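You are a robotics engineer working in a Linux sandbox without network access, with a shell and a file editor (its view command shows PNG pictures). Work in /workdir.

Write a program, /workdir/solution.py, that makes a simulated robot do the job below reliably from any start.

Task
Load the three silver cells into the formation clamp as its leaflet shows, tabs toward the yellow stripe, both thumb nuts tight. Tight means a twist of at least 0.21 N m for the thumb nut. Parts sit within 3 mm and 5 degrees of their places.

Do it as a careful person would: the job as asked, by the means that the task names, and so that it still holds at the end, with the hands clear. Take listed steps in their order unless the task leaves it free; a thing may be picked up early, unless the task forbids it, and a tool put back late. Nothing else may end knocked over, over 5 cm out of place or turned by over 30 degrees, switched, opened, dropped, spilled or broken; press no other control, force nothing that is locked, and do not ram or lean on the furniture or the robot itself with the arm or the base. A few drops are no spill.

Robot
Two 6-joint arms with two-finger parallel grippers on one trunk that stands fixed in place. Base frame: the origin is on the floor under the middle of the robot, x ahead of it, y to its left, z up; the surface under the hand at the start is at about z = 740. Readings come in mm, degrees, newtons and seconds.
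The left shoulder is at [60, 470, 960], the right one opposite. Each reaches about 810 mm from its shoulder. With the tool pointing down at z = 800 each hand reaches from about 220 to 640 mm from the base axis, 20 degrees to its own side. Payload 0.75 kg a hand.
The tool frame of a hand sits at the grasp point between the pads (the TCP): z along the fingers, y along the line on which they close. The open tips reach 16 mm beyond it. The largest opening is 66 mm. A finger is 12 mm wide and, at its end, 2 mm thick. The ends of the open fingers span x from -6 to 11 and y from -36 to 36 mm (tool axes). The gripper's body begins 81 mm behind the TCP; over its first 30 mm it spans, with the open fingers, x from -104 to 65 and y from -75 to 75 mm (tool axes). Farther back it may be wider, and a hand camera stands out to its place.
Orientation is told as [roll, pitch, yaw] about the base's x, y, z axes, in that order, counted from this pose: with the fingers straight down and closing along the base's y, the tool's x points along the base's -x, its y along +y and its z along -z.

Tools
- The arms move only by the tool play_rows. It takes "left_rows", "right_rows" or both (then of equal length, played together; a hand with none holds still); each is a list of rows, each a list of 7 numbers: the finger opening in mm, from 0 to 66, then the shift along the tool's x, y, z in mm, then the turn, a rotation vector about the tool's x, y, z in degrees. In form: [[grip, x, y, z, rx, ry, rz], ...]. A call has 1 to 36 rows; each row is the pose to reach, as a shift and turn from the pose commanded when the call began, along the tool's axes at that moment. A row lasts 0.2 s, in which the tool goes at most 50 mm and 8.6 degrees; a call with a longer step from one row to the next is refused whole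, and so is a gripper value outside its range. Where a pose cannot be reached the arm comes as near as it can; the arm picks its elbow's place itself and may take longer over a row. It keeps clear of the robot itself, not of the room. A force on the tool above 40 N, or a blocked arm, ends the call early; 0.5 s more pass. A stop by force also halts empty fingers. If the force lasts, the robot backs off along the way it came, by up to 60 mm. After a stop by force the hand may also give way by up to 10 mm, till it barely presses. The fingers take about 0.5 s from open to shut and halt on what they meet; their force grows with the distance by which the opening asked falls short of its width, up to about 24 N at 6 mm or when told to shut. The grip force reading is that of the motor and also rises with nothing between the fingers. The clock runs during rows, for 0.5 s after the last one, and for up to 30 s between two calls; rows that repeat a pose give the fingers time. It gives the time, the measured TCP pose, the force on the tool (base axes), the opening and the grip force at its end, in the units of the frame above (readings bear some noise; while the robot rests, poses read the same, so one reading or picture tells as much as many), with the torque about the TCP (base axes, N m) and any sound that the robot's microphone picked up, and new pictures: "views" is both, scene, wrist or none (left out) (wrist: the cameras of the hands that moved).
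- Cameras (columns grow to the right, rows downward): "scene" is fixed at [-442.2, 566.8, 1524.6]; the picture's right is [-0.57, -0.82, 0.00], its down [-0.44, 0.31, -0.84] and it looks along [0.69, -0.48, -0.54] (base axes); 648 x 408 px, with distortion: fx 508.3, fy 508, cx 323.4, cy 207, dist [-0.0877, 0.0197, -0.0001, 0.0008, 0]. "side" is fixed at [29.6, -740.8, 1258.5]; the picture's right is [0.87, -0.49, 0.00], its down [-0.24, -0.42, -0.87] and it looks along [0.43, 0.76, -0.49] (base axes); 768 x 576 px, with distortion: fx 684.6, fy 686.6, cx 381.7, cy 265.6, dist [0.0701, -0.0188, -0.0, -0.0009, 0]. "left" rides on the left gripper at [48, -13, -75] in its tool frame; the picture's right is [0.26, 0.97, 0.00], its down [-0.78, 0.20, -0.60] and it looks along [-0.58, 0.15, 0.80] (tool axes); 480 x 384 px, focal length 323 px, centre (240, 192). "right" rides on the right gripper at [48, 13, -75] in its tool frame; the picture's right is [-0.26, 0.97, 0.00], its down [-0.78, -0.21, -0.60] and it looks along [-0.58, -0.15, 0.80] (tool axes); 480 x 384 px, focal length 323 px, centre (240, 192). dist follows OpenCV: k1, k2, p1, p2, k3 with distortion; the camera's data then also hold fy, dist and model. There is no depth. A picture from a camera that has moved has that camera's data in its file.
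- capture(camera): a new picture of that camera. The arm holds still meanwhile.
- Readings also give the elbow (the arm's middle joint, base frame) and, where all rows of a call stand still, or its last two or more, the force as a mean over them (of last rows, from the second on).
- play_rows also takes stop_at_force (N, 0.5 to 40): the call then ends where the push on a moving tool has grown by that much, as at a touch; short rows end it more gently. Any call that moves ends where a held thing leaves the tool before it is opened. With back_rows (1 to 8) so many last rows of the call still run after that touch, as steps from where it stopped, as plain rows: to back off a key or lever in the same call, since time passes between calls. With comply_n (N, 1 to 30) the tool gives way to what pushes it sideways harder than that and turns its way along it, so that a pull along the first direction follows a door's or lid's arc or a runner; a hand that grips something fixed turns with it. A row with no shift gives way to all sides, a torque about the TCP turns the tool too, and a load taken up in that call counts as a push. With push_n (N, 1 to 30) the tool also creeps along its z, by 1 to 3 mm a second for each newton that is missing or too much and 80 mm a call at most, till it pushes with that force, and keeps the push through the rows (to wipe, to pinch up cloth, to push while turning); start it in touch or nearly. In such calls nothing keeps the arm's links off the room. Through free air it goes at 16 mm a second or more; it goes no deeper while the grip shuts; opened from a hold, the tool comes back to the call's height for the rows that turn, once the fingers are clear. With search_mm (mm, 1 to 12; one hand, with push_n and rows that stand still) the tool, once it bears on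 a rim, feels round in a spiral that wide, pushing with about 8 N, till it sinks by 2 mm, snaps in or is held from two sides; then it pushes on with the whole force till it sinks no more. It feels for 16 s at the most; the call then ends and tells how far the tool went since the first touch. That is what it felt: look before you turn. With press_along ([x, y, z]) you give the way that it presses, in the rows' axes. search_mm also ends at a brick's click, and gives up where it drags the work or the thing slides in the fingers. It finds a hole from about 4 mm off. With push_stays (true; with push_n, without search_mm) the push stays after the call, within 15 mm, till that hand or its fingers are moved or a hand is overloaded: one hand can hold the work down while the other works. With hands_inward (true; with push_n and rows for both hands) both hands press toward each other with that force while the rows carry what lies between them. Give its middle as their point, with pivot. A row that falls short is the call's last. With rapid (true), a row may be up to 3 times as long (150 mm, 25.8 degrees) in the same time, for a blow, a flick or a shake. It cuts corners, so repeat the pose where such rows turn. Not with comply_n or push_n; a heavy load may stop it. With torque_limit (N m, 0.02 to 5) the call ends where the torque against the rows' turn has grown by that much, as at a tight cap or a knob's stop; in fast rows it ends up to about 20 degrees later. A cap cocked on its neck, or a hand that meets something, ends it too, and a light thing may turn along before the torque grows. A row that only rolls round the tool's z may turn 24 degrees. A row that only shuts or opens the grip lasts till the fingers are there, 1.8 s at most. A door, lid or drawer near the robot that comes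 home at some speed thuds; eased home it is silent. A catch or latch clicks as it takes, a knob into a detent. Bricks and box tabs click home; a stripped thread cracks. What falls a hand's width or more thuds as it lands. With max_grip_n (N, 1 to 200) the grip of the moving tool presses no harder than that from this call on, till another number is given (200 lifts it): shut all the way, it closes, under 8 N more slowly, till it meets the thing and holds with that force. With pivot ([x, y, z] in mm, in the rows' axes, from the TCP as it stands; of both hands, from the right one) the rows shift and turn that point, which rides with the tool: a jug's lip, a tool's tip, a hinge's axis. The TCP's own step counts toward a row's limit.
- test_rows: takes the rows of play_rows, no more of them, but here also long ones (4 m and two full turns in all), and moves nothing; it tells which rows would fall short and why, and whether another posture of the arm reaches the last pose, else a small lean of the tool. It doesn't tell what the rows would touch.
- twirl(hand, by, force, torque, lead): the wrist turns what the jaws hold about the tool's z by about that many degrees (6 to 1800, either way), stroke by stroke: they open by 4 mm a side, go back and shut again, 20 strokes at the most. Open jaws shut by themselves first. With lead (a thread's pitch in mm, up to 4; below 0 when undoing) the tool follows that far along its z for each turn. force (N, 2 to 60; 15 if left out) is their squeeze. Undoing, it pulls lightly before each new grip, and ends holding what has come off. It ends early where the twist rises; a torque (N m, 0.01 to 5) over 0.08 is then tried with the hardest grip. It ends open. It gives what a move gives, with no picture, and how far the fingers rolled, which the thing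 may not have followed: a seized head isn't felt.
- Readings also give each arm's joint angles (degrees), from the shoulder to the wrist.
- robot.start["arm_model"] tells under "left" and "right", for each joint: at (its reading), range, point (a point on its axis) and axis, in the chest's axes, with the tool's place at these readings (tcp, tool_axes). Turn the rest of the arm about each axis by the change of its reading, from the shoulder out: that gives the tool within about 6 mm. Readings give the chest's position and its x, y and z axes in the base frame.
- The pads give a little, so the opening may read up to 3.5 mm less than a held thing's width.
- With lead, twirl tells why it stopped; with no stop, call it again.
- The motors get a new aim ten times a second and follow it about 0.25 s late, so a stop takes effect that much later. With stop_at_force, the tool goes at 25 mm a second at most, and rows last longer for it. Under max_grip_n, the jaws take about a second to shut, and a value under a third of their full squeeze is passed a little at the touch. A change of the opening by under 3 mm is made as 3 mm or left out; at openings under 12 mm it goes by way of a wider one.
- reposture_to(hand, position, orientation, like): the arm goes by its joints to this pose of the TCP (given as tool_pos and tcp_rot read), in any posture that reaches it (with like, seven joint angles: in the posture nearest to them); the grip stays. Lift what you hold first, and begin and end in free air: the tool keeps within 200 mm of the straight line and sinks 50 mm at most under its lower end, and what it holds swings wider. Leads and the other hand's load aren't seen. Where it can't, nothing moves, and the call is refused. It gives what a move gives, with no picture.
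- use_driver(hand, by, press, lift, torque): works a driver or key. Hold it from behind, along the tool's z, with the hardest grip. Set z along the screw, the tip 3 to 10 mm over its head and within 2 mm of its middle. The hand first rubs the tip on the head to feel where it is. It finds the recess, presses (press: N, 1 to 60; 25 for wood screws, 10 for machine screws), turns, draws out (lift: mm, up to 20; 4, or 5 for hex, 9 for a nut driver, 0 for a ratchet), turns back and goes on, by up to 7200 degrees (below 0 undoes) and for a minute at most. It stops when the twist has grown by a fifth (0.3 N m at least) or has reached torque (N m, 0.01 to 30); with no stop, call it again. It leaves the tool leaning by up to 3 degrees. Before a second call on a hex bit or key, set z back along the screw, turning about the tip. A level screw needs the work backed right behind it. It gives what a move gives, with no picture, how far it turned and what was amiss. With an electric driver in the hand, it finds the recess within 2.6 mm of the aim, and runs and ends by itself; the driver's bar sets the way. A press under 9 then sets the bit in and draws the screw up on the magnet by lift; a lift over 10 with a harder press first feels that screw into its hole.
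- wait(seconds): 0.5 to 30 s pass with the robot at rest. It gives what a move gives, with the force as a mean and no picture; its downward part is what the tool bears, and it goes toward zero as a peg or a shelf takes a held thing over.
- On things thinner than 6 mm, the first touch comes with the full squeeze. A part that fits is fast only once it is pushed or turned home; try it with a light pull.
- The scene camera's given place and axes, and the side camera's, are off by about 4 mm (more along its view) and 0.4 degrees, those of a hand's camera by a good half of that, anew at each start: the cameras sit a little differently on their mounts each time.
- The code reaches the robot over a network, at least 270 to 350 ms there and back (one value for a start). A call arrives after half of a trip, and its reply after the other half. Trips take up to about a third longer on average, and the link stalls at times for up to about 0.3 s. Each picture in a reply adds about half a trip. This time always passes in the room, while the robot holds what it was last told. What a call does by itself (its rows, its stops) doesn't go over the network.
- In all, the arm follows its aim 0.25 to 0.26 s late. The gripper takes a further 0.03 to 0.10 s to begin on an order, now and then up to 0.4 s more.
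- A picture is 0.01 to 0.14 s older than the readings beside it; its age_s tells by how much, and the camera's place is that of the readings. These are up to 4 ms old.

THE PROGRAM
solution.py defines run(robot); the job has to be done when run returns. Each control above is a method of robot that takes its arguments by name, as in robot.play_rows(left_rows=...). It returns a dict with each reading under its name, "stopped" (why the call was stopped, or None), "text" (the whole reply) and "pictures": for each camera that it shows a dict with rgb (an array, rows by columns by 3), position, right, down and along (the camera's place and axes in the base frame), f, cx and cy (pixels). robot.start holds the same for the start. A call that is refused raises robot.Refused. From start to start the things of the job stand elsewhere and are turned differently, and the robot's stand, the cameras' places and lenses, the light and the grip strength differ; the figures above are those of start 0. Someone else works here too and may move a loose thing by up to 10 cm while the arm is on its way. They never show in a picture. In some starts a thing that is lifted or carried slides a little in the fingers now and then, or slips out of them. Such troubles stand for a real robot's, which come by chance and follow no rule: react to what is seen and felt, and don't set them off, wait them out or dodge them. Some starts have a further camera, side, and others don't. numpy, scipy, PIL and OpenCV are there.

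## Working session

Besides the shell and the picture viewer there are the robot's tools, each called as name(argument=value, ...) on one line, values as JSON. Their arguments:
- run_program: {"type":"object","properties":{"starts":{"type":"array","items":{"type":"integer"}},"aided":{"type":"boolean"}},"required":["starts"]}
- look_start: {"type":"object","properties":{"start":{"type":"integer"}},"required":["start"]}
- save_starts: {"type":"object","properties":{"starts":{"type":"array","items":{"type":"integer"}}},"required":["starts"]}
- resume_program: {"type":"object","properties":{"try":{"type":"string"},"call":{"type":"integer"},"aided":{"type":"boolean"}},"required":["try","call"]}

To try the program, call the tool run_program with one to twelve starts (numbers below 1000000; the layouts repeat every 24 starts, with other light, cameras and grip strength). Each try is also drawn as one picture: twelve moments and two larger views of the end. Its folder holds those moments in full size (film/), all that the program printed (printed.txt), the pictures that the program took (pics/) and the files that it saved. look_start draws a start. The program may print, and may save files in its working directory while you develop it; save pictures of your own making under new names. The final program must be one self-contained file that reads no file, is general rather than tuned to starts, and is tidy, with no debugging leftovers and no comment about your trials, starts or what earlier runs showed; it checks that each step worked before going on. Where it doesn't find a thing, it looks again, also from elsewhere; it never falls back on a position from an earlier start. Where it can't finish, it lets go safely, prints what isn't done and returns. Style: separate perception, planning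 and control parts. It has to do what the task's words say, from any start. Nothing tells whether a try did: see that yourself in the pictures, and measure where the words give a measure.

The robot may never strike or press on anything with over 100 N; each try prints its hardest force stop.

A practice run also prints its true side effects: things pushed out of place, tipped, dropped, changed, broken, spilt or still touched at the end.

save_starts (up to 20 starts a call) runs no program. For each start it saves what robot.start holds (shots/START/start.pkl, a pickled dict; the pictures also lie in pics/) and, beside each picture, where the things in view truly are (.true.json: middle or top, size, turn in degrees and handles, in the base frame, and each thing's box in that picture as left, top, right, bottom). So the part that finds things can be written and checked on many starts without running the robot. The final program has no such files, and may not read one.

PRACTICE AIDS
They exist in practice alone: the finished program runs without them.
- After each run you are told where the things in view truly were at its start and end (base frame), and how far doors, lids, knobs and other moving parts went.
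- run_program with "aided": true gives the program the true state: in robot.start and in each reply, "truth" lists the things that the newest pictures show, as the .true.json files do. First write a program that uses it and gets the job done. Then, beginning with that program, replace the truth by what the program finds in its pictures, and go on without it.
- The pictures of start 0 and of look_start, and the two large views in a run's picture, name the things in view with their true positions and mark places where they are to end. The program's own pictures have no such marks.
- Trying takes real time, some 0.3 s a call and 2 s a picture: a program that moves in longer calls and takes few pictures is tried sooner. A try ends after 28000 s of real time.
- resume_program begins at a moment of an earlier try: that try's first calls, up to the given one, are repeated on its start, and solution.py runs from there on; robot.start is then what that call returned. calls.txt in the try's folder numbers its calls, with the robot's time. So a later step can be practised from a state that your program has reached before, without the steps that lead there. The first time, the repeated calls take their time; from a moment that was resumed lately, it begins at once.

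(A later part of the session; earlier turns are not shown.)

```bash
cd /workdir; ls; wc -l src/*.py; cat build.sh; ls bak runs | head -100
```

```text
bak
build.sh
cache
dev
dump.py
fine.txt
log.txt
pics
runs
shots
solution.py
src
start0
   111 src/a_geometry.py
   321 src/b_models.py
   292 src/c_vision.py
   201 src/c_xsearch.py
    81 src/d_calibration.py
   182 src/e_scene.py
    77 src/f_kinematics.py
   436 src/g_planner.py
   280 src/h_arm.py
   113 src/i_worker.py
   473 src/j_skills.py
  2567 total
#!/bin/bash
# usage: build.sh [dev files...]
cd /workdir; cat src/*.py "$@" > solution.py; python3 -c "
import ast;ast.parse(open('/workdir/solution.py').read())"
bak:
s1
s10
s11
s2
s3
s4
s5
s6
s7
s8
s9
src_0115

runs:
003_start0
004_start11
005_start11
006_start11
007_start11
008_start11
009_start11
010_start11
011_start11
012_start0
012_start11
013_start0
013_start11
013_start19
013_start22
013_start3
013_start9
014_start11
014_start12
015_start11
015_start12
016_start11
017_start11
018_start11
019_start11
020_start11
021_start1
021_start11
021_start12
021_start7
022_start12
023_start12
024_start12
025_start12
026_start12
027_start12
028_start12
029_start12
030_start12
031_start24
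031_start25
031_start26
031_start27
031_start28
031_start29
031_start30
031_start31
031_start32
031_start33
031_start34
031_start35
032_start12
033_start36
033_start37
033_start38
033_start39
033_start40
033_start41
033_start42
033_start43
033_start44
033_start45
033_start46
033_start47
034_start48
034_start49
034_start50
034_start51
034_start52
034_start53
034_start54
034_start55
034_start56
034_start57
034_start58
034_start59
036_start72
036_start73
036_start74
036_start75
036_start76
036_start77
036_start78
036_start79
036_start80
```

```bash
cd /workdir; cat src/h_arm.py
```

```text
# ======================================================================
# Control: moving one arm
# ======================================================================


class Setback(Exception):
    """A step did not work, but may on another attempt."""


class Halt(Setback):
    """A move ended before its last row."""


class Arm:
    """Moves one hand to true poses, allowing for the sag and friction of its joints."""

    # Degrees by which a joint's command lies beyond its reading at rest, and the width of the
    # band about that within which its friction holds it still. Both are learnt anew on the way.
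    SAG = np.array([0, -1.1, -0.6, 0, 0, 0])
    PLAY = np.array([0.55, 1.4, 0.6, 0.16, 0.26, 0.6])
    EASING = np.array([0.88, 0.94, 0.98, 1.0])

    def __init__(self, robot, side):
        self.robot, self.side = robot, side
        self.sign = 1 if side == "left" else -1
        self.kinematics = Kinematics(robot.start, side)
        self.reply = robot.start
        self.reading = tool_reading(robot.start, side)
        self.nominal_mount = inverse(self.reading) @ camera_reading(robot.start["pictures"][side])
        self.calibration = Calibration(self.kinematics, self.nominal_mount)
        self.reset_command()
        self.grip, self.squeeze = FULL_OPENING, None
        self.held, self.hold, self.slipped = None, None, False

    @property
    def tool(self):
        return self.calibration.true_tool(self.reading)

    @property
    def opening(self):
        return self.reply[self.side + "_gripper_width"]

    @property
    def twist(self):
        """The torque with which the last joint turns the hand clockwise, its own friction included."""
        return -float(np.dot(self.reply[self.side + "_wrist_torque"], self.reading[:3, 2]))

    @property
    def joints(self):
        return self.kinematics.joints(self.reading)

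    @property
    def lead(self):
        return self.command - self.joints

    def reset_command(self):
        """Takes the command to be that of the arm at rest, as it is after a stop."""
        self.command = self.joints + self.SAG
        self.lower, self.upper = self.SAG - self.PLAY / 2, self.SAG + self.PLAY / 2

    def read(self, reply):
        self.reply, self.reading = reply, tool_reading(reply, self.side)
        self.calibration.travel(self.reading)
        if self.held is not None:
            self.held.pose = self.tool @ self.hold
        return reply

    def picture(self):
        return self.robot.capture(camera=self.side)["pictures"][self.side]

    def play(self, commands, **options):
        """Commands a series of joint angles, one a row, in one call; tells what stopped it."""
        commands = np.clip(commands, *(self.kinematics.limits + (0.2, -0.2)).T)
        origin = inverse(self.kinematics.tool(self.command))
        steps = [origin @ self.kinematics.tool(command) for command in commands]
        rows = [[float(self.grip), *step[:3, 3].tolist(),
                 *np.degrees(rotation_vector(step[:3, :3])).tolist()] for step in steps]
        try:
            reply = self.read(self.robot.play_rows(**{self.side + "_rows": rows}, **options))
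        except self.robot.Refused as refusal:
            raise Setback(f"a move was refused: {refusal}") from refusal
        stopped = reply["stopped"] or ("out of reach" in reply["text"] and "out of reach")
        self.command = commands[-1]
        if stopped:
            self.reset_command()
        if stopped and "left the tool" in stopped:
            self.slipped = True
            raise Setback(f"something slipped out of the {self.side} hand")
        return stopped

    def learn(self, moved):
        """Takes the leads, after the joints turned by so much in free air, for their bands' edges."""
        lead, least, most = self.lead, 0.5 * self.PLAY, 1.8 * self.PLAY
        rising, falling = (moved > 0.12) | (lead > self.upper), (moved < -0.12) | (lead < self.lower)
        self.upper = self.upper + 0.7 * rising * (lead - self.upper)
        self.lower = self.lower + 0.7 * falling * (lead - self.lower)
        width = np.clip(self.upper - self.lower, least, most)
        self.lower = np.where(rising, self.upper - width, self.lower)
        self.upper = self.lower + width

    def commands_for(self, path):
        """The commands that take the joints along a path, against their friction."""
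        lead, commands = self.lead, []
        for before, here in zip([self.joints, *path], path):
            lead = np.clip(lead + 5 * (here - before), self.lower, self.upper)
            commands.append(here + lead)
        return np.array(commands)

    def follow(self, route, speed=30.0, free=True, **options):
        """Goes through a list of joint angles at up to that many mm a row, easing in and out."""
        route = [self.joints] + list(route)
        route = np.array([route[0]] + [joints for a, b in zip(route, route[1:])
                                       for joints in np.linspace(a, b, 2 + int(np.abs(b - a).max() / 10))[1:]])
        tools = [self.kinematics.tool(joints) for joints in route]
        legs = [gap(a, b) for a, b in zip(tools, tools[1:])]
        marks = np.r_[0, np.cumsum([max(mm, 5 * degrees, 1e-4) / speed for mm, degrees in legs])]
        pace = np.r_[0.5, np.ones(int(np.ceil(marks[-1]))), 0.4, 0.05, 0.02]
        stations = np.cumsum(pace) * marks[-1] / pace.sum()
        commands = self.commands_for(np.array([np.interp(stations, marks, column) for column in route.T]).T)
        for first in range(0, len(commands), 34):
            stopped = self.play(commands[first:first + 34], **options)
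            if stopped:
                raise Halt(f"the {self.side} arm was stopped: {stopped}")
        if free and gap(tools[0], tools[-1])[0] > 90:
            drift = 0.7 * (route[-1] - self.joints)
            self.lower, self.upper = self.lower + drift, self.upper + drift
        elif free:
            self.learn(self.joints - route[0])

    def slopes(self, frame):
        """Nudge, in the kit's axes, of a frame that rides with the tool, for a degree of each joint."""
        into = np.kron(np.eye(2), self.calibration.base()[:3, :3])
        return into @ self.kinematics.jacobian(self.joints, frame[:3, 3])

    def turns_for(self, frame, step, shoulders=(0, 1)):
        """The joint turns that nudge a frame by a small step, and the play to take up before.

        The waist and shoulder stick, so the wrist stands in for them at the price of a slight
        tilt where they would have to reverse.
        """
        lead = self.lead
        scale = np.r_[0.4, 0.4, 0.6, np.radians([1.0, 1.0, 0.25])]
        slopes, wanted = self.slopes(frame) / scale[:, None], step / scale
        effort = np.diag([6.0, 1.0, 0.5, 0.1, 0.1, 0.1])
        options = []
        for waist, shoulder in product((0, 1), shoulders):
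            used = slopes * (waist, shoulder, 1, 1, 1, 1)
            turns = np.linalg.solve(used.T @ used + effort, used.T @ wanted)
            play = np.where(turns > 0, np.maximum(self.upper - lead, 0),
                            np.minimum(self.lower - lead, 0)) * (np.abs(turns) > 0.04)
            cost = np.sum((wanted - used @ turns) ** 2) + turns @ effort @ turns + 3 * np.abs(play[:2]).sum()
            options.append((cost, turns, play * (0.8, 0.85, 0.6, 0, 0, 0.5)))
        return min(options, key=lambda option: option[0])[1:]

    def trim(self, frame, step, pressing=False):
        """Nudges a frame that rides with the tool by a small step."""
        before, turns = self.joints, sum(self.turns_for(frame, step))
        shares = np.r_[np.linspace(0, self.EASING[0], 2 + int(np.abs(turns).max() / 1.2))[1:-1], self.EASING]
        if not self.play(self.command + turns * shares[:, None]) and not pressing:
            self.learn(self.joints - before)

    def feel(self, frame, target, sway, rows=24):
        """Lowers a frame slowly toward a target while the wrist circles it by up to sway mm."""
        turns, play = self.turns_for(frame, self.correction(frame, target), shoulders=(1,))
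        wrist = np.vstack([np.zeros((3, 2)), np.linalg.pinv(self.slopes(frame)[[0, 1, 5], 3:])[:, :2]])
        commands = []
        for n in range(1, rows + 1):
            circling = sway * np.sin(np.pi * n / rows) * np.array([np.cos(1.1 * n), np.sin(1.1 * n)])
            commands.append(self.command + play * min(1, n / 3) + turns * min(1, 1.6 * n / rows)
                            + wrist @ circling)
        self.play(commands)

    def seek(self, radius):
        """Presses down lightly and feels round for a hole."""
        down = self.kinematics.tool(self.command)[:3, :3].T @ -UP
        self.play([self.command] * 3, push_n=4, search_mm=radius, press_along=down.tolist())
        self.reset_command()

    def correction(self, frame, target):
        """The step that takes a frame to its target, less the share that is mere scatter."""
        step = difference(target, self.tool @ frame)
        step[:3] -= 0.4 * shortened(step[:3], 1.2)
        return step

    def glide(self, goal, speed=15.0, free=True):
        """Takes the tool straight to a pose close by."""
        start = self.tool
        step = difference(goal, start)
        joints = self.calibration.joints_for(np.array([nudged(start, step * n / 6) for n in range(7)]))
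        if self.kinematics.slack(joints[-1]) < 1:
            raise Setback(f"the {self.side} arm does not reach so far")
        self.follow(self.joints + joints[1:] - joints[0], speed, free)

    def circling(self, centre, degrees, drop):
        """Joint angles that turn the hand about the vertical through a point."""
        shares = np.linspace(0, 1, 25)
        spins = pose(centre - drop * shares[:, None] * UP, turn(UP, degrees * shares)) @ pose(-centre)
        joints = self.calibration.joints_for(spins @ self.tool)
        if np.abs(np.diff(joints, axis=0)).max() > 90:
            raise Setback(f"the {self.side} wrist does not turn so far")
        return self.joints + joints[1:] - joints[0]

    def screw(self, centre, degrees, speed, **options):
        """Turns what the hand grips clockwise; tells how far, and if a torque limit ended the turn."""
        before = self.tool
        try:
            self.follow(self.circling(centre, -degrees, PITCH * degrees / 360), speed, False, **options)
            resisted = False
        except Halt as halt:
            if "torque" not in str(halt):
                raise
            resisted = True
        return -yaw_of(turn(UP, degrees / 2) @ self.tool[:3, :3] @ before[:3, :3].T) + degrees / 2, resisted

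    def wring(self, centre, enough):
        """Turns what the hand grips on in small steps, though the pads slip; tells the greatest twist read."""
        twists = []
        for commands in self.commands_for(self.circling(centre, -48, 0)).reshape(-1, 2, 6):
            self.play(commands)
            twists.append(self.twist)
            if twists[-1] > enough:
                break
        return max(twists)

    def idle_twist(self):
        """The twist that is read when the empty hand turns in free air."""
        rolls = self.kinematics.joints(self.kinematics.tool(self.command) @ pose(axes=turn(UP, np.arange(0, 19, 3))))
        twists = []
        for first in (1, 3, 5):
            self.play(rolls[[first, first + 1, first + 1]])
            twists.append(self.twist)
        self.play(rolls[[4, 2, 0]])
        return np.mean(twists)

    def rise(self, height, direction=UP, free=True):
        self.glide(within_reach(self, pose(height * direction) @ self.tool), free=free)

    def miss(self, frame, target, span):
        """How far sideways a frame that rides with the tool is off its target, out to a span."""
        step = difference(target, self.tool @ frame)
        swing_out = np.cross(step[3:], span * target[:3, 1])
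        return max(np.linalg.norm((step[:3] + side * swing_out)[:2]) for side in (-1, 1))

    def align(self, frame, target, span, tolerance, tries=7, pressing=False):
        """Trims until a frame that rides with the tool is near its target; tells if it is."""
        for n in range(tries + 1):
            step = self.correction(frame, target)
            if self.miss(frame, target, span) < tolerance * (1 + n / 10) and abs(step[2]) < 2:
                return True
            if n < tries:
                self.trim(frame, step, pressing)
        return False

    def sink(self, frame, target, near=1.0, push=5.0):
        """Lowers a frame till it is near a target or held up; tells how many mm above it it stays."""
        owed = 0.0
        for _ in range(6):
            height = (self.tool @ frame)[2, 3]
            if height - target[2, 3] < near or owed > 0.8 * push:
                break
            step = self.correction(frame, target)
            step[2] = max(step[2] - 0.7, owed - push)
            self.trim(frame, step, pressing=True)
            owed = max(0.0, owed - step[2] - height + (self.tool @ frame)[2, 3])
        return (self.tool @ frame)[2, 3] - target[2, 3]

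    def relax(self):
        """Takes back what the command lies beyond the joints' friction."""
        lead = self.lead
        eased = np.clip(lead, self.lower - 0.15, self.upper + 0.15)
        if np.abs(eased - lead).max() > 0.1:
            self.play([self.joints + eased] * 2)

    def set_grip(self, opening, squeeze=200, rows=3):
        self.grip = float(np.clip(opening, 0, FULL_OPENING))
        options = {} if squeeze == self.squeeze else {"max_grip_n": squeeze}
        self.squeeze = squeeze
        return self.play([self.command] * rows, **options)
```

```bash
cd /workdir; cat src/j_skills.py
```

```text
# ======================================================================
# Control: handling the parts
# ======================================================================

UNSURE = information((3, 3, 0.6), (0.8, 0.8, 3))
UNSURE_TIPPED = information((3, 3, 2), (7, 7, 7))
ON_POSTS = information((1, 1, 3), (2.5, 2.5, 0.7))
ON_STACK = information((1, 1, 0.4), (0.4, 0.4, 0.7))
IN_POCKET = information((2, 2, 1), (2, 2, 2))
ON_THREAD = information((1, 1, 1), (0.3, 0.3, 1))
TIPS = pose(PINCH)


def bore_height(part):
    """The height of the lower mouth of a part's higher bore."""
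    return part.pose[2, 3] + KINDS[part.kind].span * abs(part.pose[2, 1])


def on_posts(part, place):
    """Whether a part has its bores round the posts, the same way round as at its place."""
    offset = np.linalg.norm((part.pose - place)[:2, 3])
    depth = 2 if part.kind == "nut" and offset < 2 else 3.5
    return part.kind != "cell" and offset < 4.5 and bore_height(part) < POST_TOP - depth


def corrected_aim(aim, part, place):
    """The sideways allowance for the next go, after a part came down beside its place."""
    return shortened(aim + 0.5 * (place - part.pose)[:3, 3] * (1, 1, 0), 2.5)


class Handler(Lookout):
    """Picks parts up and puts them down."""

    def sight(self, arm, part):
        """Looks afresh at a part that is about to be picked."""
        part.firmness = UNSURE if abs(tilt_of(part.pose) - 90) > 87 else UNSURE_TIPPED
        view = self.look(arm)
        if part.kind == "bar":
            part.firmness = UNSURE
            fit_part(view, part, self.scene.things, (10, 5, 2.5))
        if KINDS[part.kind].round and part.agreement < 0.75:
            self.scene.reconsider(part, view)
        if part in self.scene.parts and (part.agreement < 0.45 or part.matched < 12):
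            self.scene.forget([part])
            self.scene.discover([view])
        if part not in self.scene.parts:
            raise Setback(f"the {part.kind} is not where it was")

    def close_on(self, arm, kind, width):
        arm.relax()
        arm.set_grip(0, KINDS[kind].squeeze, rows=4)
        if not -5 < arm.opening - width < 3:
            raise Setback(f"the fingers closed to {arm.opening:.0f} mm on the {kind}")

    def take(self, move):
        """Closes the fingers on a part; tells the way in which to lift it."""
        arm, part, spec, grip = move.grasp.arm, move.part, KINDS[move.part.kind], move.grasp.grip
        part.pose = move.source
        upward = way_out(part.pose @ move.approach, move.slanted)

        def hand(height):
            return pose(height * upward) @ part.pose @ move.approach

        arm.grip, hover = move.opening, spec.height - grip.point[2] + spec.depth + 7
        self.travel(arm, hand(45))
        self.sight(arm, part)
        seen, (shift, degrees) = part.pose, gap(part.pose, move.source)
        if degrees > 20 or ((shift > 4 or degrees > 2) and not possible(
                arm, hand(3), move.opening, self.scene.relief(undercut=move.slanted))):
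            raise Setback(f"the {part.kind} needs another grasp")
        arm.glide(hand(hover))
        self.sight(arm, part)
        if gap(part.pose, seen)[1] > 12:
            raise Setback(f"the {part.kind} does not lie as it seemed to")
        arm.align(TIPS, hand(hover) @ TIPS, 30, 1.5)
        if arm.miss(TIPS, hand(hover) @ TIPS, 0) > 5:
            raise Setback(f"the hand did not get over the {part.kind}")
        arm.glide(hand(4), 6)
        if arm.sink(TIPS, hand(0) @ TIPS, push=7) > 3.3 and ground_gap(arm.tool, arm.opening) > 2.3:
            raise Setback(f"the fingers did not get down beside the {part.kind}")
        self.close_on(arm, part.kind, grip.width)
        arm.held, arm.hold, arm.slipped = part, pinched(inverse(arm.tool) @ part.pose, move.grasp), False
        return upward

    def watch(self, arm):
        """Looks with a part in the hand, and checks that it is still there."""
        if arm.opening < min(grip.width for grip in KINDS[arm.held.kind].grips) - 8:
            arm.slipped = True
            raise Setback(f"the {arm.held.kind} slipped out of the fingers")
        self.look(arm)

    def bring(self, arm, frame):
        """Carries the part in the hand to a pose over the clamp, and checks that the clamp is there."""
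        self.travel(arm, frame @ inverse(arm.hold))
        self.watch(arm)
        if self.scene.clamp_lost:
            raise Setback("the clamp is not where it was")

    def release(self, move, height=30):
        """Lets go of a part that bears on something, and rises from it."""
        arm = move.grasp.arm
        arm.relax()
        arm.held = None
        arm.set_grip(move.grasp.grip.width + 2 * FINGER_GAP, rows=3)
        arm.rise(height)

    def set_down(self, move, tool):
        """Brings the part in the hand down on the kit board, with the hand in about that pose."""
        arm = move.grasp.arm

        def hand(height):
            lowest = apply(tool @ arm.hold, SKINS[move.part.kind])[:, 2].min()
            return raised(tool, height - lowest)

        if move.slides:
            arm.glide(hand(6), 8, free=False)
        else:
            self.travel(arm, hand(20))
        self.watch(arm)
        arm.glide(hand(4), 8)
        arm.sink(TIPS, raised(tool, -2) @ TIPS)

    def put(self, move, spot):
        """Sets the part in the hand aside."""
        arm, part = move.grasp.arm, move.part
        self.set_down(move, spot @ move.grasp.tool)
        level = swing(part.pose[:3, 2], spot[:3, 2]) @ part.pose[:3, :3]
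        resting = pose((*part.pose[:2, 3], spot[2, 3]), level)
        self.release(move, 45)
        part.pose = resting
        self.sight(arm, part)

    def topple(self, move):
        """Stands the part in the hand on its edge, and lets it tip onto its foot."""
        self.set_down(move, move.destination @ inverse(move.grasp.arm.hold))
        self.release(move, 60)
        self.scene.forget([move.part])

    def enter(self, arm, over):
        """Gets the part in the hand onto the tips of the posts."""
        part, aim = arm.held, np.zeros(3)
        self.bring(arm, over(POST_TOP + 20))
        for _ in range(6):
            arm.glide(over(POST_TOP + 7) @ inverse(arm.hold))
            self.watch(arm)
            arm.align(arm.hold, pose(aim) @ over(POST_TOP + 5), KINDS[part.kind].span, 1.2)
            arm.feel(arm.hold, pose(aim) @ over(THREAD_START - (1 if part.kind == "nut" else 2)), 2.2)
            self.watch(arm)
            aim = corrected_aim(aim, part, over(0))
            if KINDS[part.kind].round and part.pose[2, 3] > THREAD_START + 0.5:
                arm.seek(3.5)
                self.watch(arm)
            elif not on_posts(part, over(0)) and bore_height(part) < POST_TOP - 1:
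                arm.feel(arm.hold, over(THREAD_START - 4), 1.2, 16)
                self.watch(arm)
            if on_posts(part, over(0)):
                return
            arm.rise(POST_TOP + 16 - part.pose[2, 3], free=False)
            self.watch(arm)
            if KINDS[part.kind].round and part.pose[2, 3] < POST_TOP - 0.5:
                return arm.relax()
        raise Setback(f"the {part.kind} did not go onto the posts")

    def lower(self, arm, over, level):
        """Works the part in the hand down the posts in stages, easing it up where it catches."""
        part, catches = arm.held, 0
        enough = level + KINDS[part.kind].slack
        while bore_height(part) > enough and catches < 6:
            height = part.pose[2, 3]
            if height > STUB_FOOT:
                arm.align(arm.hold, over(height), KINDS[part.kind].span, 0.8, tries=2, pressing=True)
            goal = max(level - 3, STUB_FOOT - 8 if height > STUB_FOOT - 2 else height - 22)
            arm.feel(arm.hold, over(goal), 0.8 + 0.2 * catches, 20)
            self.watch(arm)
            if bore_height(part) > max(goal + 5.5, enough):
                catches += 1
                arm.glide(over(bore_height(part) + 5) @ inverse(arm.hold), 8, free=False)
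                self.watch(arm)

    def thread(self, move, over, level):
        """Lowers the part in the hand down the posts, and checks where it rests."""
        arm, part = move.grasp.arm, move.part
        self.lower(arm, over, level)
        if not on_posts(part, over(level)):
            raise Setback(f"the {part.kind} came off the posts")
        highest = level + KINDS[part.kind].slack + 0.5
        let_go, down = part.pose, KINDS[part.kind].round or bore_height(part) < highest
        self.release(move)
        for guess in [over(level)] if down else [over(level), let_go]:
            part.pose, part.firmness = guess, ON_STACK if down else ON_POSTS
            view = self.scene.observe(arm, arm.picture())
            if part.agreement > 0.5:
                break
        if part.kind == "spring" and (self.scene.perched(part, view) or part.agreement < 0.3):
            raise Setback("the spring is not down on the plate")
        if not down and (part.agreement < 0.5 or bore_height(part) > highest):
            raise Setback(f"the {part.kind} is not down on the stack")

    def seat(self, move, place):
        """Lowers the cell in the hand into its carrier's pocket, and checks where it rests."""
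        arm, part, aim = move.grasp.arm, move.part, np.zeros(3)
        self.bring(arm, raised(place(), 35))
        for _ in range(4):
            arm.glide(pose(aim + 10 * UP) @ place() @ inverse(arm.hold))
            for _ in range(2):
                self.watch(arm)
                arm.align(arm.hold, pose(aim + 7 * UP) @ place(), KINDS[part.kind].span, 1.2)
            arm.feel(arm.hold, pose(aim - 3 * UP) @ place(), 2.0)
            self.watch(arm)
            if np.abs(difference(part.pose, place())[:3]).max() < 2:
                break
            aim = corrected_aim(aim, part, place())
            arm.rise(12, free=False)
        else:
            raise Setback("the cell did not go into its pocket")
        self.release(move)
        part.firmness = IN_POCKET
        self.look(arm)
        step = difference(part.pose, place())
        if part.agreement < 0.4 or np.abs(step[:2]).max() > 2.2 or np.degrees(np.abs(step[3:]).max()) > 2.5:
            raise Setback("the cell does not lie in its pocket")

    def withdraw(self, arm, opening):
        """Opens the fingers and rises, aslant if they are under an overhang."""
        arm.relax()
        arm.held = None
        arm.set_grip(opening)
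        arm.rise(45, way_out(arm.tool, True) if self.scene.overhangs(apply(arm.tool, PINCH)) else UP)

    def recover(self, move):
        """Brings the hand, empty, clear of everything after a setback."""
        arm, part = move.grasp.arm, move.part
        if arm.held is not None and not arm.slipped and not on_posts(part, move.destination):
            arm.relax()
            arm.rise(20)
            spot = Router(self.arms, self.scene, part, move.destination).spot_for(move.grasp)
            return self.put(replace(move, slides=False), move.source if spot is None else spot)
        if arm.held is not None and arm.slipped:
            self.scene.forget([part])
        self.withdraw(arm, move.opening)
        self.scene.discover([self.look(arm)])


# ======================================================================
# Control: the thumb nuts
# ======================================================================

TIGHT_TORQUE = 0.21
TORQUE_MARGIN = 0.04
AMPLE_TORQUE = 0.31
SEATING_TORQUE = 0.13
HIGHEST_SEAT = 94.0
USUAL_SEAT = 89.5
LOWEST_SEAT = 85.0
NUT_OPENING = 46.0
NUT_TIPS = 6.0


def counted_height(nut):
    """Where a nut's turns so far have brought it, had there been no stop."""
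    return THREAD_START - PITCH * nut.wound / 360


class Fitter(Handler):
    """Starts, runs down and tightens thumb nuts, stroke by stroke."""

    def find_on_post(self, arm, nut):
        """Looks for a nut where it should be on its post."""
        posts = apply(self.scene.base.pose, [(0, y, 0) for y in POSTS_Y]) * (1, 1, 0)
        post = posts[np.linalg.norm(posts - nut.pose[:3, 3], axis=1).argmin()]
        nut.pose, nut.firmness = pose(post + max(counted_height(nut), STUB_FOOT) * UP), ON_THREAD
        self.look(arm)
        if nut.agreement < 0.4:
            raise Setback("a nut is not on its post")

    def start_nut(self, move, over):
        """Turns the nut in the hand onto its thread."""
        arm, nut = move.grasp.arm, move.part
        self.enter(arm, over)
        nut.wound, _ = arm.screw(nut.pose[:3, 3], FIRST_STROKE, 15, torque_limit=0.25)
        self.release(move)
        self.find_on_post(arm, nut)

    def grip_nut(self, arm, nut, tool):
        self.find_on_post(arm, nut)
        arm.align(TIPS, pose(nut.pose[:3, 3] + NUT_TIPS * UP, tool[:3, :3]), 0, 1.3)
        self.close_on(arm, "nut", 30)

    def swing_back(self, arm, nut, degrees):
        arm.relax()
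        arm.set_grip(NUT_OPENING)
        upright = lean_of(arm.tool) < 8
        arm.follow(arm.circling(nut.pose[:3, 3], degrees, 0), 80 if upright else 55, rapid=True)

    def stroke(self, arm, nut, tool, arc):
        """Turns a nut through an arc, by parts where it may seat; tells if it may have seated."""
        self.grip_nut(arm, nut, tool)
        wary = counted_height(nut) - PITCH * arc / 360 < HIGHEST_SEAT
        parts, options = (int(np.ceil(arc / 80)), {"torque_limit": SEATING_TORQUE}) if wary else (1, {})
        wound = nut.wound
        for _ in range(parts):
            turned, resisted = arm.screw(nut.pose[:3, 3], arc / parts, 38, **options)
            nut.wound += turned
            resisted |= wary and arm.miss(TIPS, nut.pose, 0) > 4.5
            if resisted:
                break
        self.swing_back(arm, nut, nut.wound - wound)
        return resisted or counted_height(nut) < USUAL_SEAT

    def tighten(self, arm, nut, tool, idle):
        """Turns a seated nut on till it bears an ample twist, or the pads have slipped over a rib."""
        self.grip_nut(arm, nut, tool)
        before = arm.tool
        nut.twist = arm.wring(nut.pose[:3, 3], idle + AMPLE_TORQUE) - idle
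        self.swing_back(arm, nut, -yaw_of(arm.tool[:3, :3] @ before[:3, :3].T))

    def run_down(self, arm, tool, arc, nut, until):
        """Winds a nut down to a height at most, and tightens it if it seats."""
        arm.grip = NUT_OPENING
        self.travel(arm, raised(tool, 25))
        idle, tightenings = arm.idle_twist(), 0
        self.look(arm)
        arm.glide(tool)
        while counted_height(nut) > until and tightenings < 12:
            if nut.twist > SEATING_TORQUE or self.stroke(arm, nut, tool, arc):
                self.tighten(arm, nut, tool, idle)
                tightenings += 3 if nut.twist > SEATING_TORQUE else 1
                if nut.twist > TIGHT_TORQUE + TORQUE_MARGIN:
                    break

    def wind(self, nut, until=LOWEST_SEAT):
        """Runs a nut down with the arm that can do it best."""
        for _ in range(4):
            found = stroke_for(self.arms, nut.pose[:3, 3] + NUT_TIPS * UP)
            if found is None:
                break
            arm = found[0]
            try:
                self.run_down(*found, nut, until)
                return arm.rise(35)
            except Setback as setback:
                print(f"{setback}; trying again")
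                self.withdraw(arm, NUT_OPENING)
                self.find_clamp()
        raise Setback("a nut could not be turned")


# ======================================================================
# Control: the job
# ======================================================================

# The leaflet's steps: the part, and its y and height on the clamp's base.
STEPS = [("carrier", 0, 15), ("cell", 0, 23), ("carrier", 0, 27), ("cell", 0, 35), ("carrier", 0, 39),
         ("cell", 0, 47), ("plate", 0, 51.5), ("spring", 70, 59.5), ("spring", -70, 59.5), ("bar", 0, 85.2),
         ("nut", 70, THREAD_START), ("nut", -70, THREAD_START)]
BAR_TOP = 93.0


class Worker(Fitter):
    """Carries out the leaflet's steps."""

    def plan(self, kind, goal, failed):
        """The best first move for a part of a kind; one that lies on the clamp comes first."""
        for _ in range(3):
            if self.scene.missing(kind):
                self.search(kind)
            parts = self.scene.loose(kind)
            astray = [part for part in parts if gap(part.pose, goal)[0] < 90 and part.pose[2, 3] > BASE_TOP - 3]
            for slanted in (False, True):
                moves = [Router(self.arms, self.scene, part, goal, failed, slanted).first_move()
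                         for part in astray or parts]
                if any(moves):
                    return min(filter(None, moves), key=lambda move: move.cost)
            self.scene.forget(parts)
        raise Setback(f"no {kind} was found within reach")

    def carry_out(self, move, place):
        arm, part = move.grasp.arm, move.part
        turned, level = inverse(place()) @ move.destination, place()[2, 3]

        def over(height):
            return raised(place(), height - level) @ turned

        threaded = move.final and on_posts(part, place()) and gap(move.source, move.destination)[1] < 30
        upward = self.take(move)
        if not threaded:
            arm.rise(LIFT / 3 if move.slides else LIFT, upward, free=not move.slides)
        self.watch(arm)
        if not move.final:
            return self.topple(move) if move.topples else self.put(move, move.destination)
        if part.kind == "cell":
            self.seat(move, place)
        elif part.kind == "nut":
            self.start_nut(move, over)
        else:
            if not threaded:
                self.enter(arm, over)
            self.thread(move, over, level)
        part.placed = True

    def attempt(self, move, place):
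        """Carries out a move, and leaves the hand empty however it goes; tells if it went well."""
        try:
            self.carry_out(move, place)
            return True
        except Setback as setback:
            print(f"{setback}; trying again")
        for _ in range(3):
            try:
                self.recover(move)
                return False
            except Setback as setback:
                print(f"{setback}; backing off")
        raise Setback(f"the {move.grasp.arm.side} hand could not be got clear")

    def do_step(self, kind, y, z):
        carriers = [part for part in self.scene.parts if part.kind == "carrier" and part.placed]

        def place():
            under = max(carriers, key=lambda part: part.pose[2, 3]) if kind == "cell" else self.scene.base
            return flat_pose(*apply(under.pose, (0, y, 0))[:2], z, yaw_of(under.pose))

        failed = []
        for _ in range(12):
            if self.clamp_doubted:
                self.find_clamp()
            move = self.plan(kind, place(), failed)
            if not self.attempt(move, place):
                failed.append(move.grasp)
            if move.part.placed:
                return move.part
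        raise Setback(f"the {kind} could not be put in place")

    def do_nuts(self):
        """The nuts go down by turns, so that the bar stays level, till neither turns any farther."""
        first = self.do_step(*STEPS[-2])
        self.wind(first, BAR_TOP)
        second = self.do_step(*STEPS[-1])
        self.wind(second)
        self.wind(first)
        for nut in 2 * [second, first]:
            wound = nut.wound
            self.wind(nut)
            if nut.wound - wound < 90 and min(first.twist, second.twist) >= TIGHT_TORQUE:
                return
        raise Setback(f"the nuts bore {first.twist:.2f} and {second.twist:.2f} N m")

    def work(self):
        self.survey()
        for step in STEPS[:-2]:
            self.do_step(*step)
        self.do_nuts()

    def clear_hands(self):
        for arm in self.arms:
            try:
                if arm.held is not None:
                    self.withdraw(arm, arm.opening + 2 * FINGER_GAP)
                self.park(arm)
            except Setback as setback:
                print(setback)


def run(robot):
    worker = Worker(robot)
    try:
        worker.work()
        print("Done: the three cells are loaded and both thumb nuts are tight.")
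    except Exception as trouble:
        placed = sum(part.placed for part in worker.scene.parts)
        left = [f"the {kind}" for kind, _, _ in STEPS[placed:]] + ["tightening the nuts"]
        print(f"Stopped: {trouble}. Not done: {', '.join(left)}.")
    worker.clear_hands()
```

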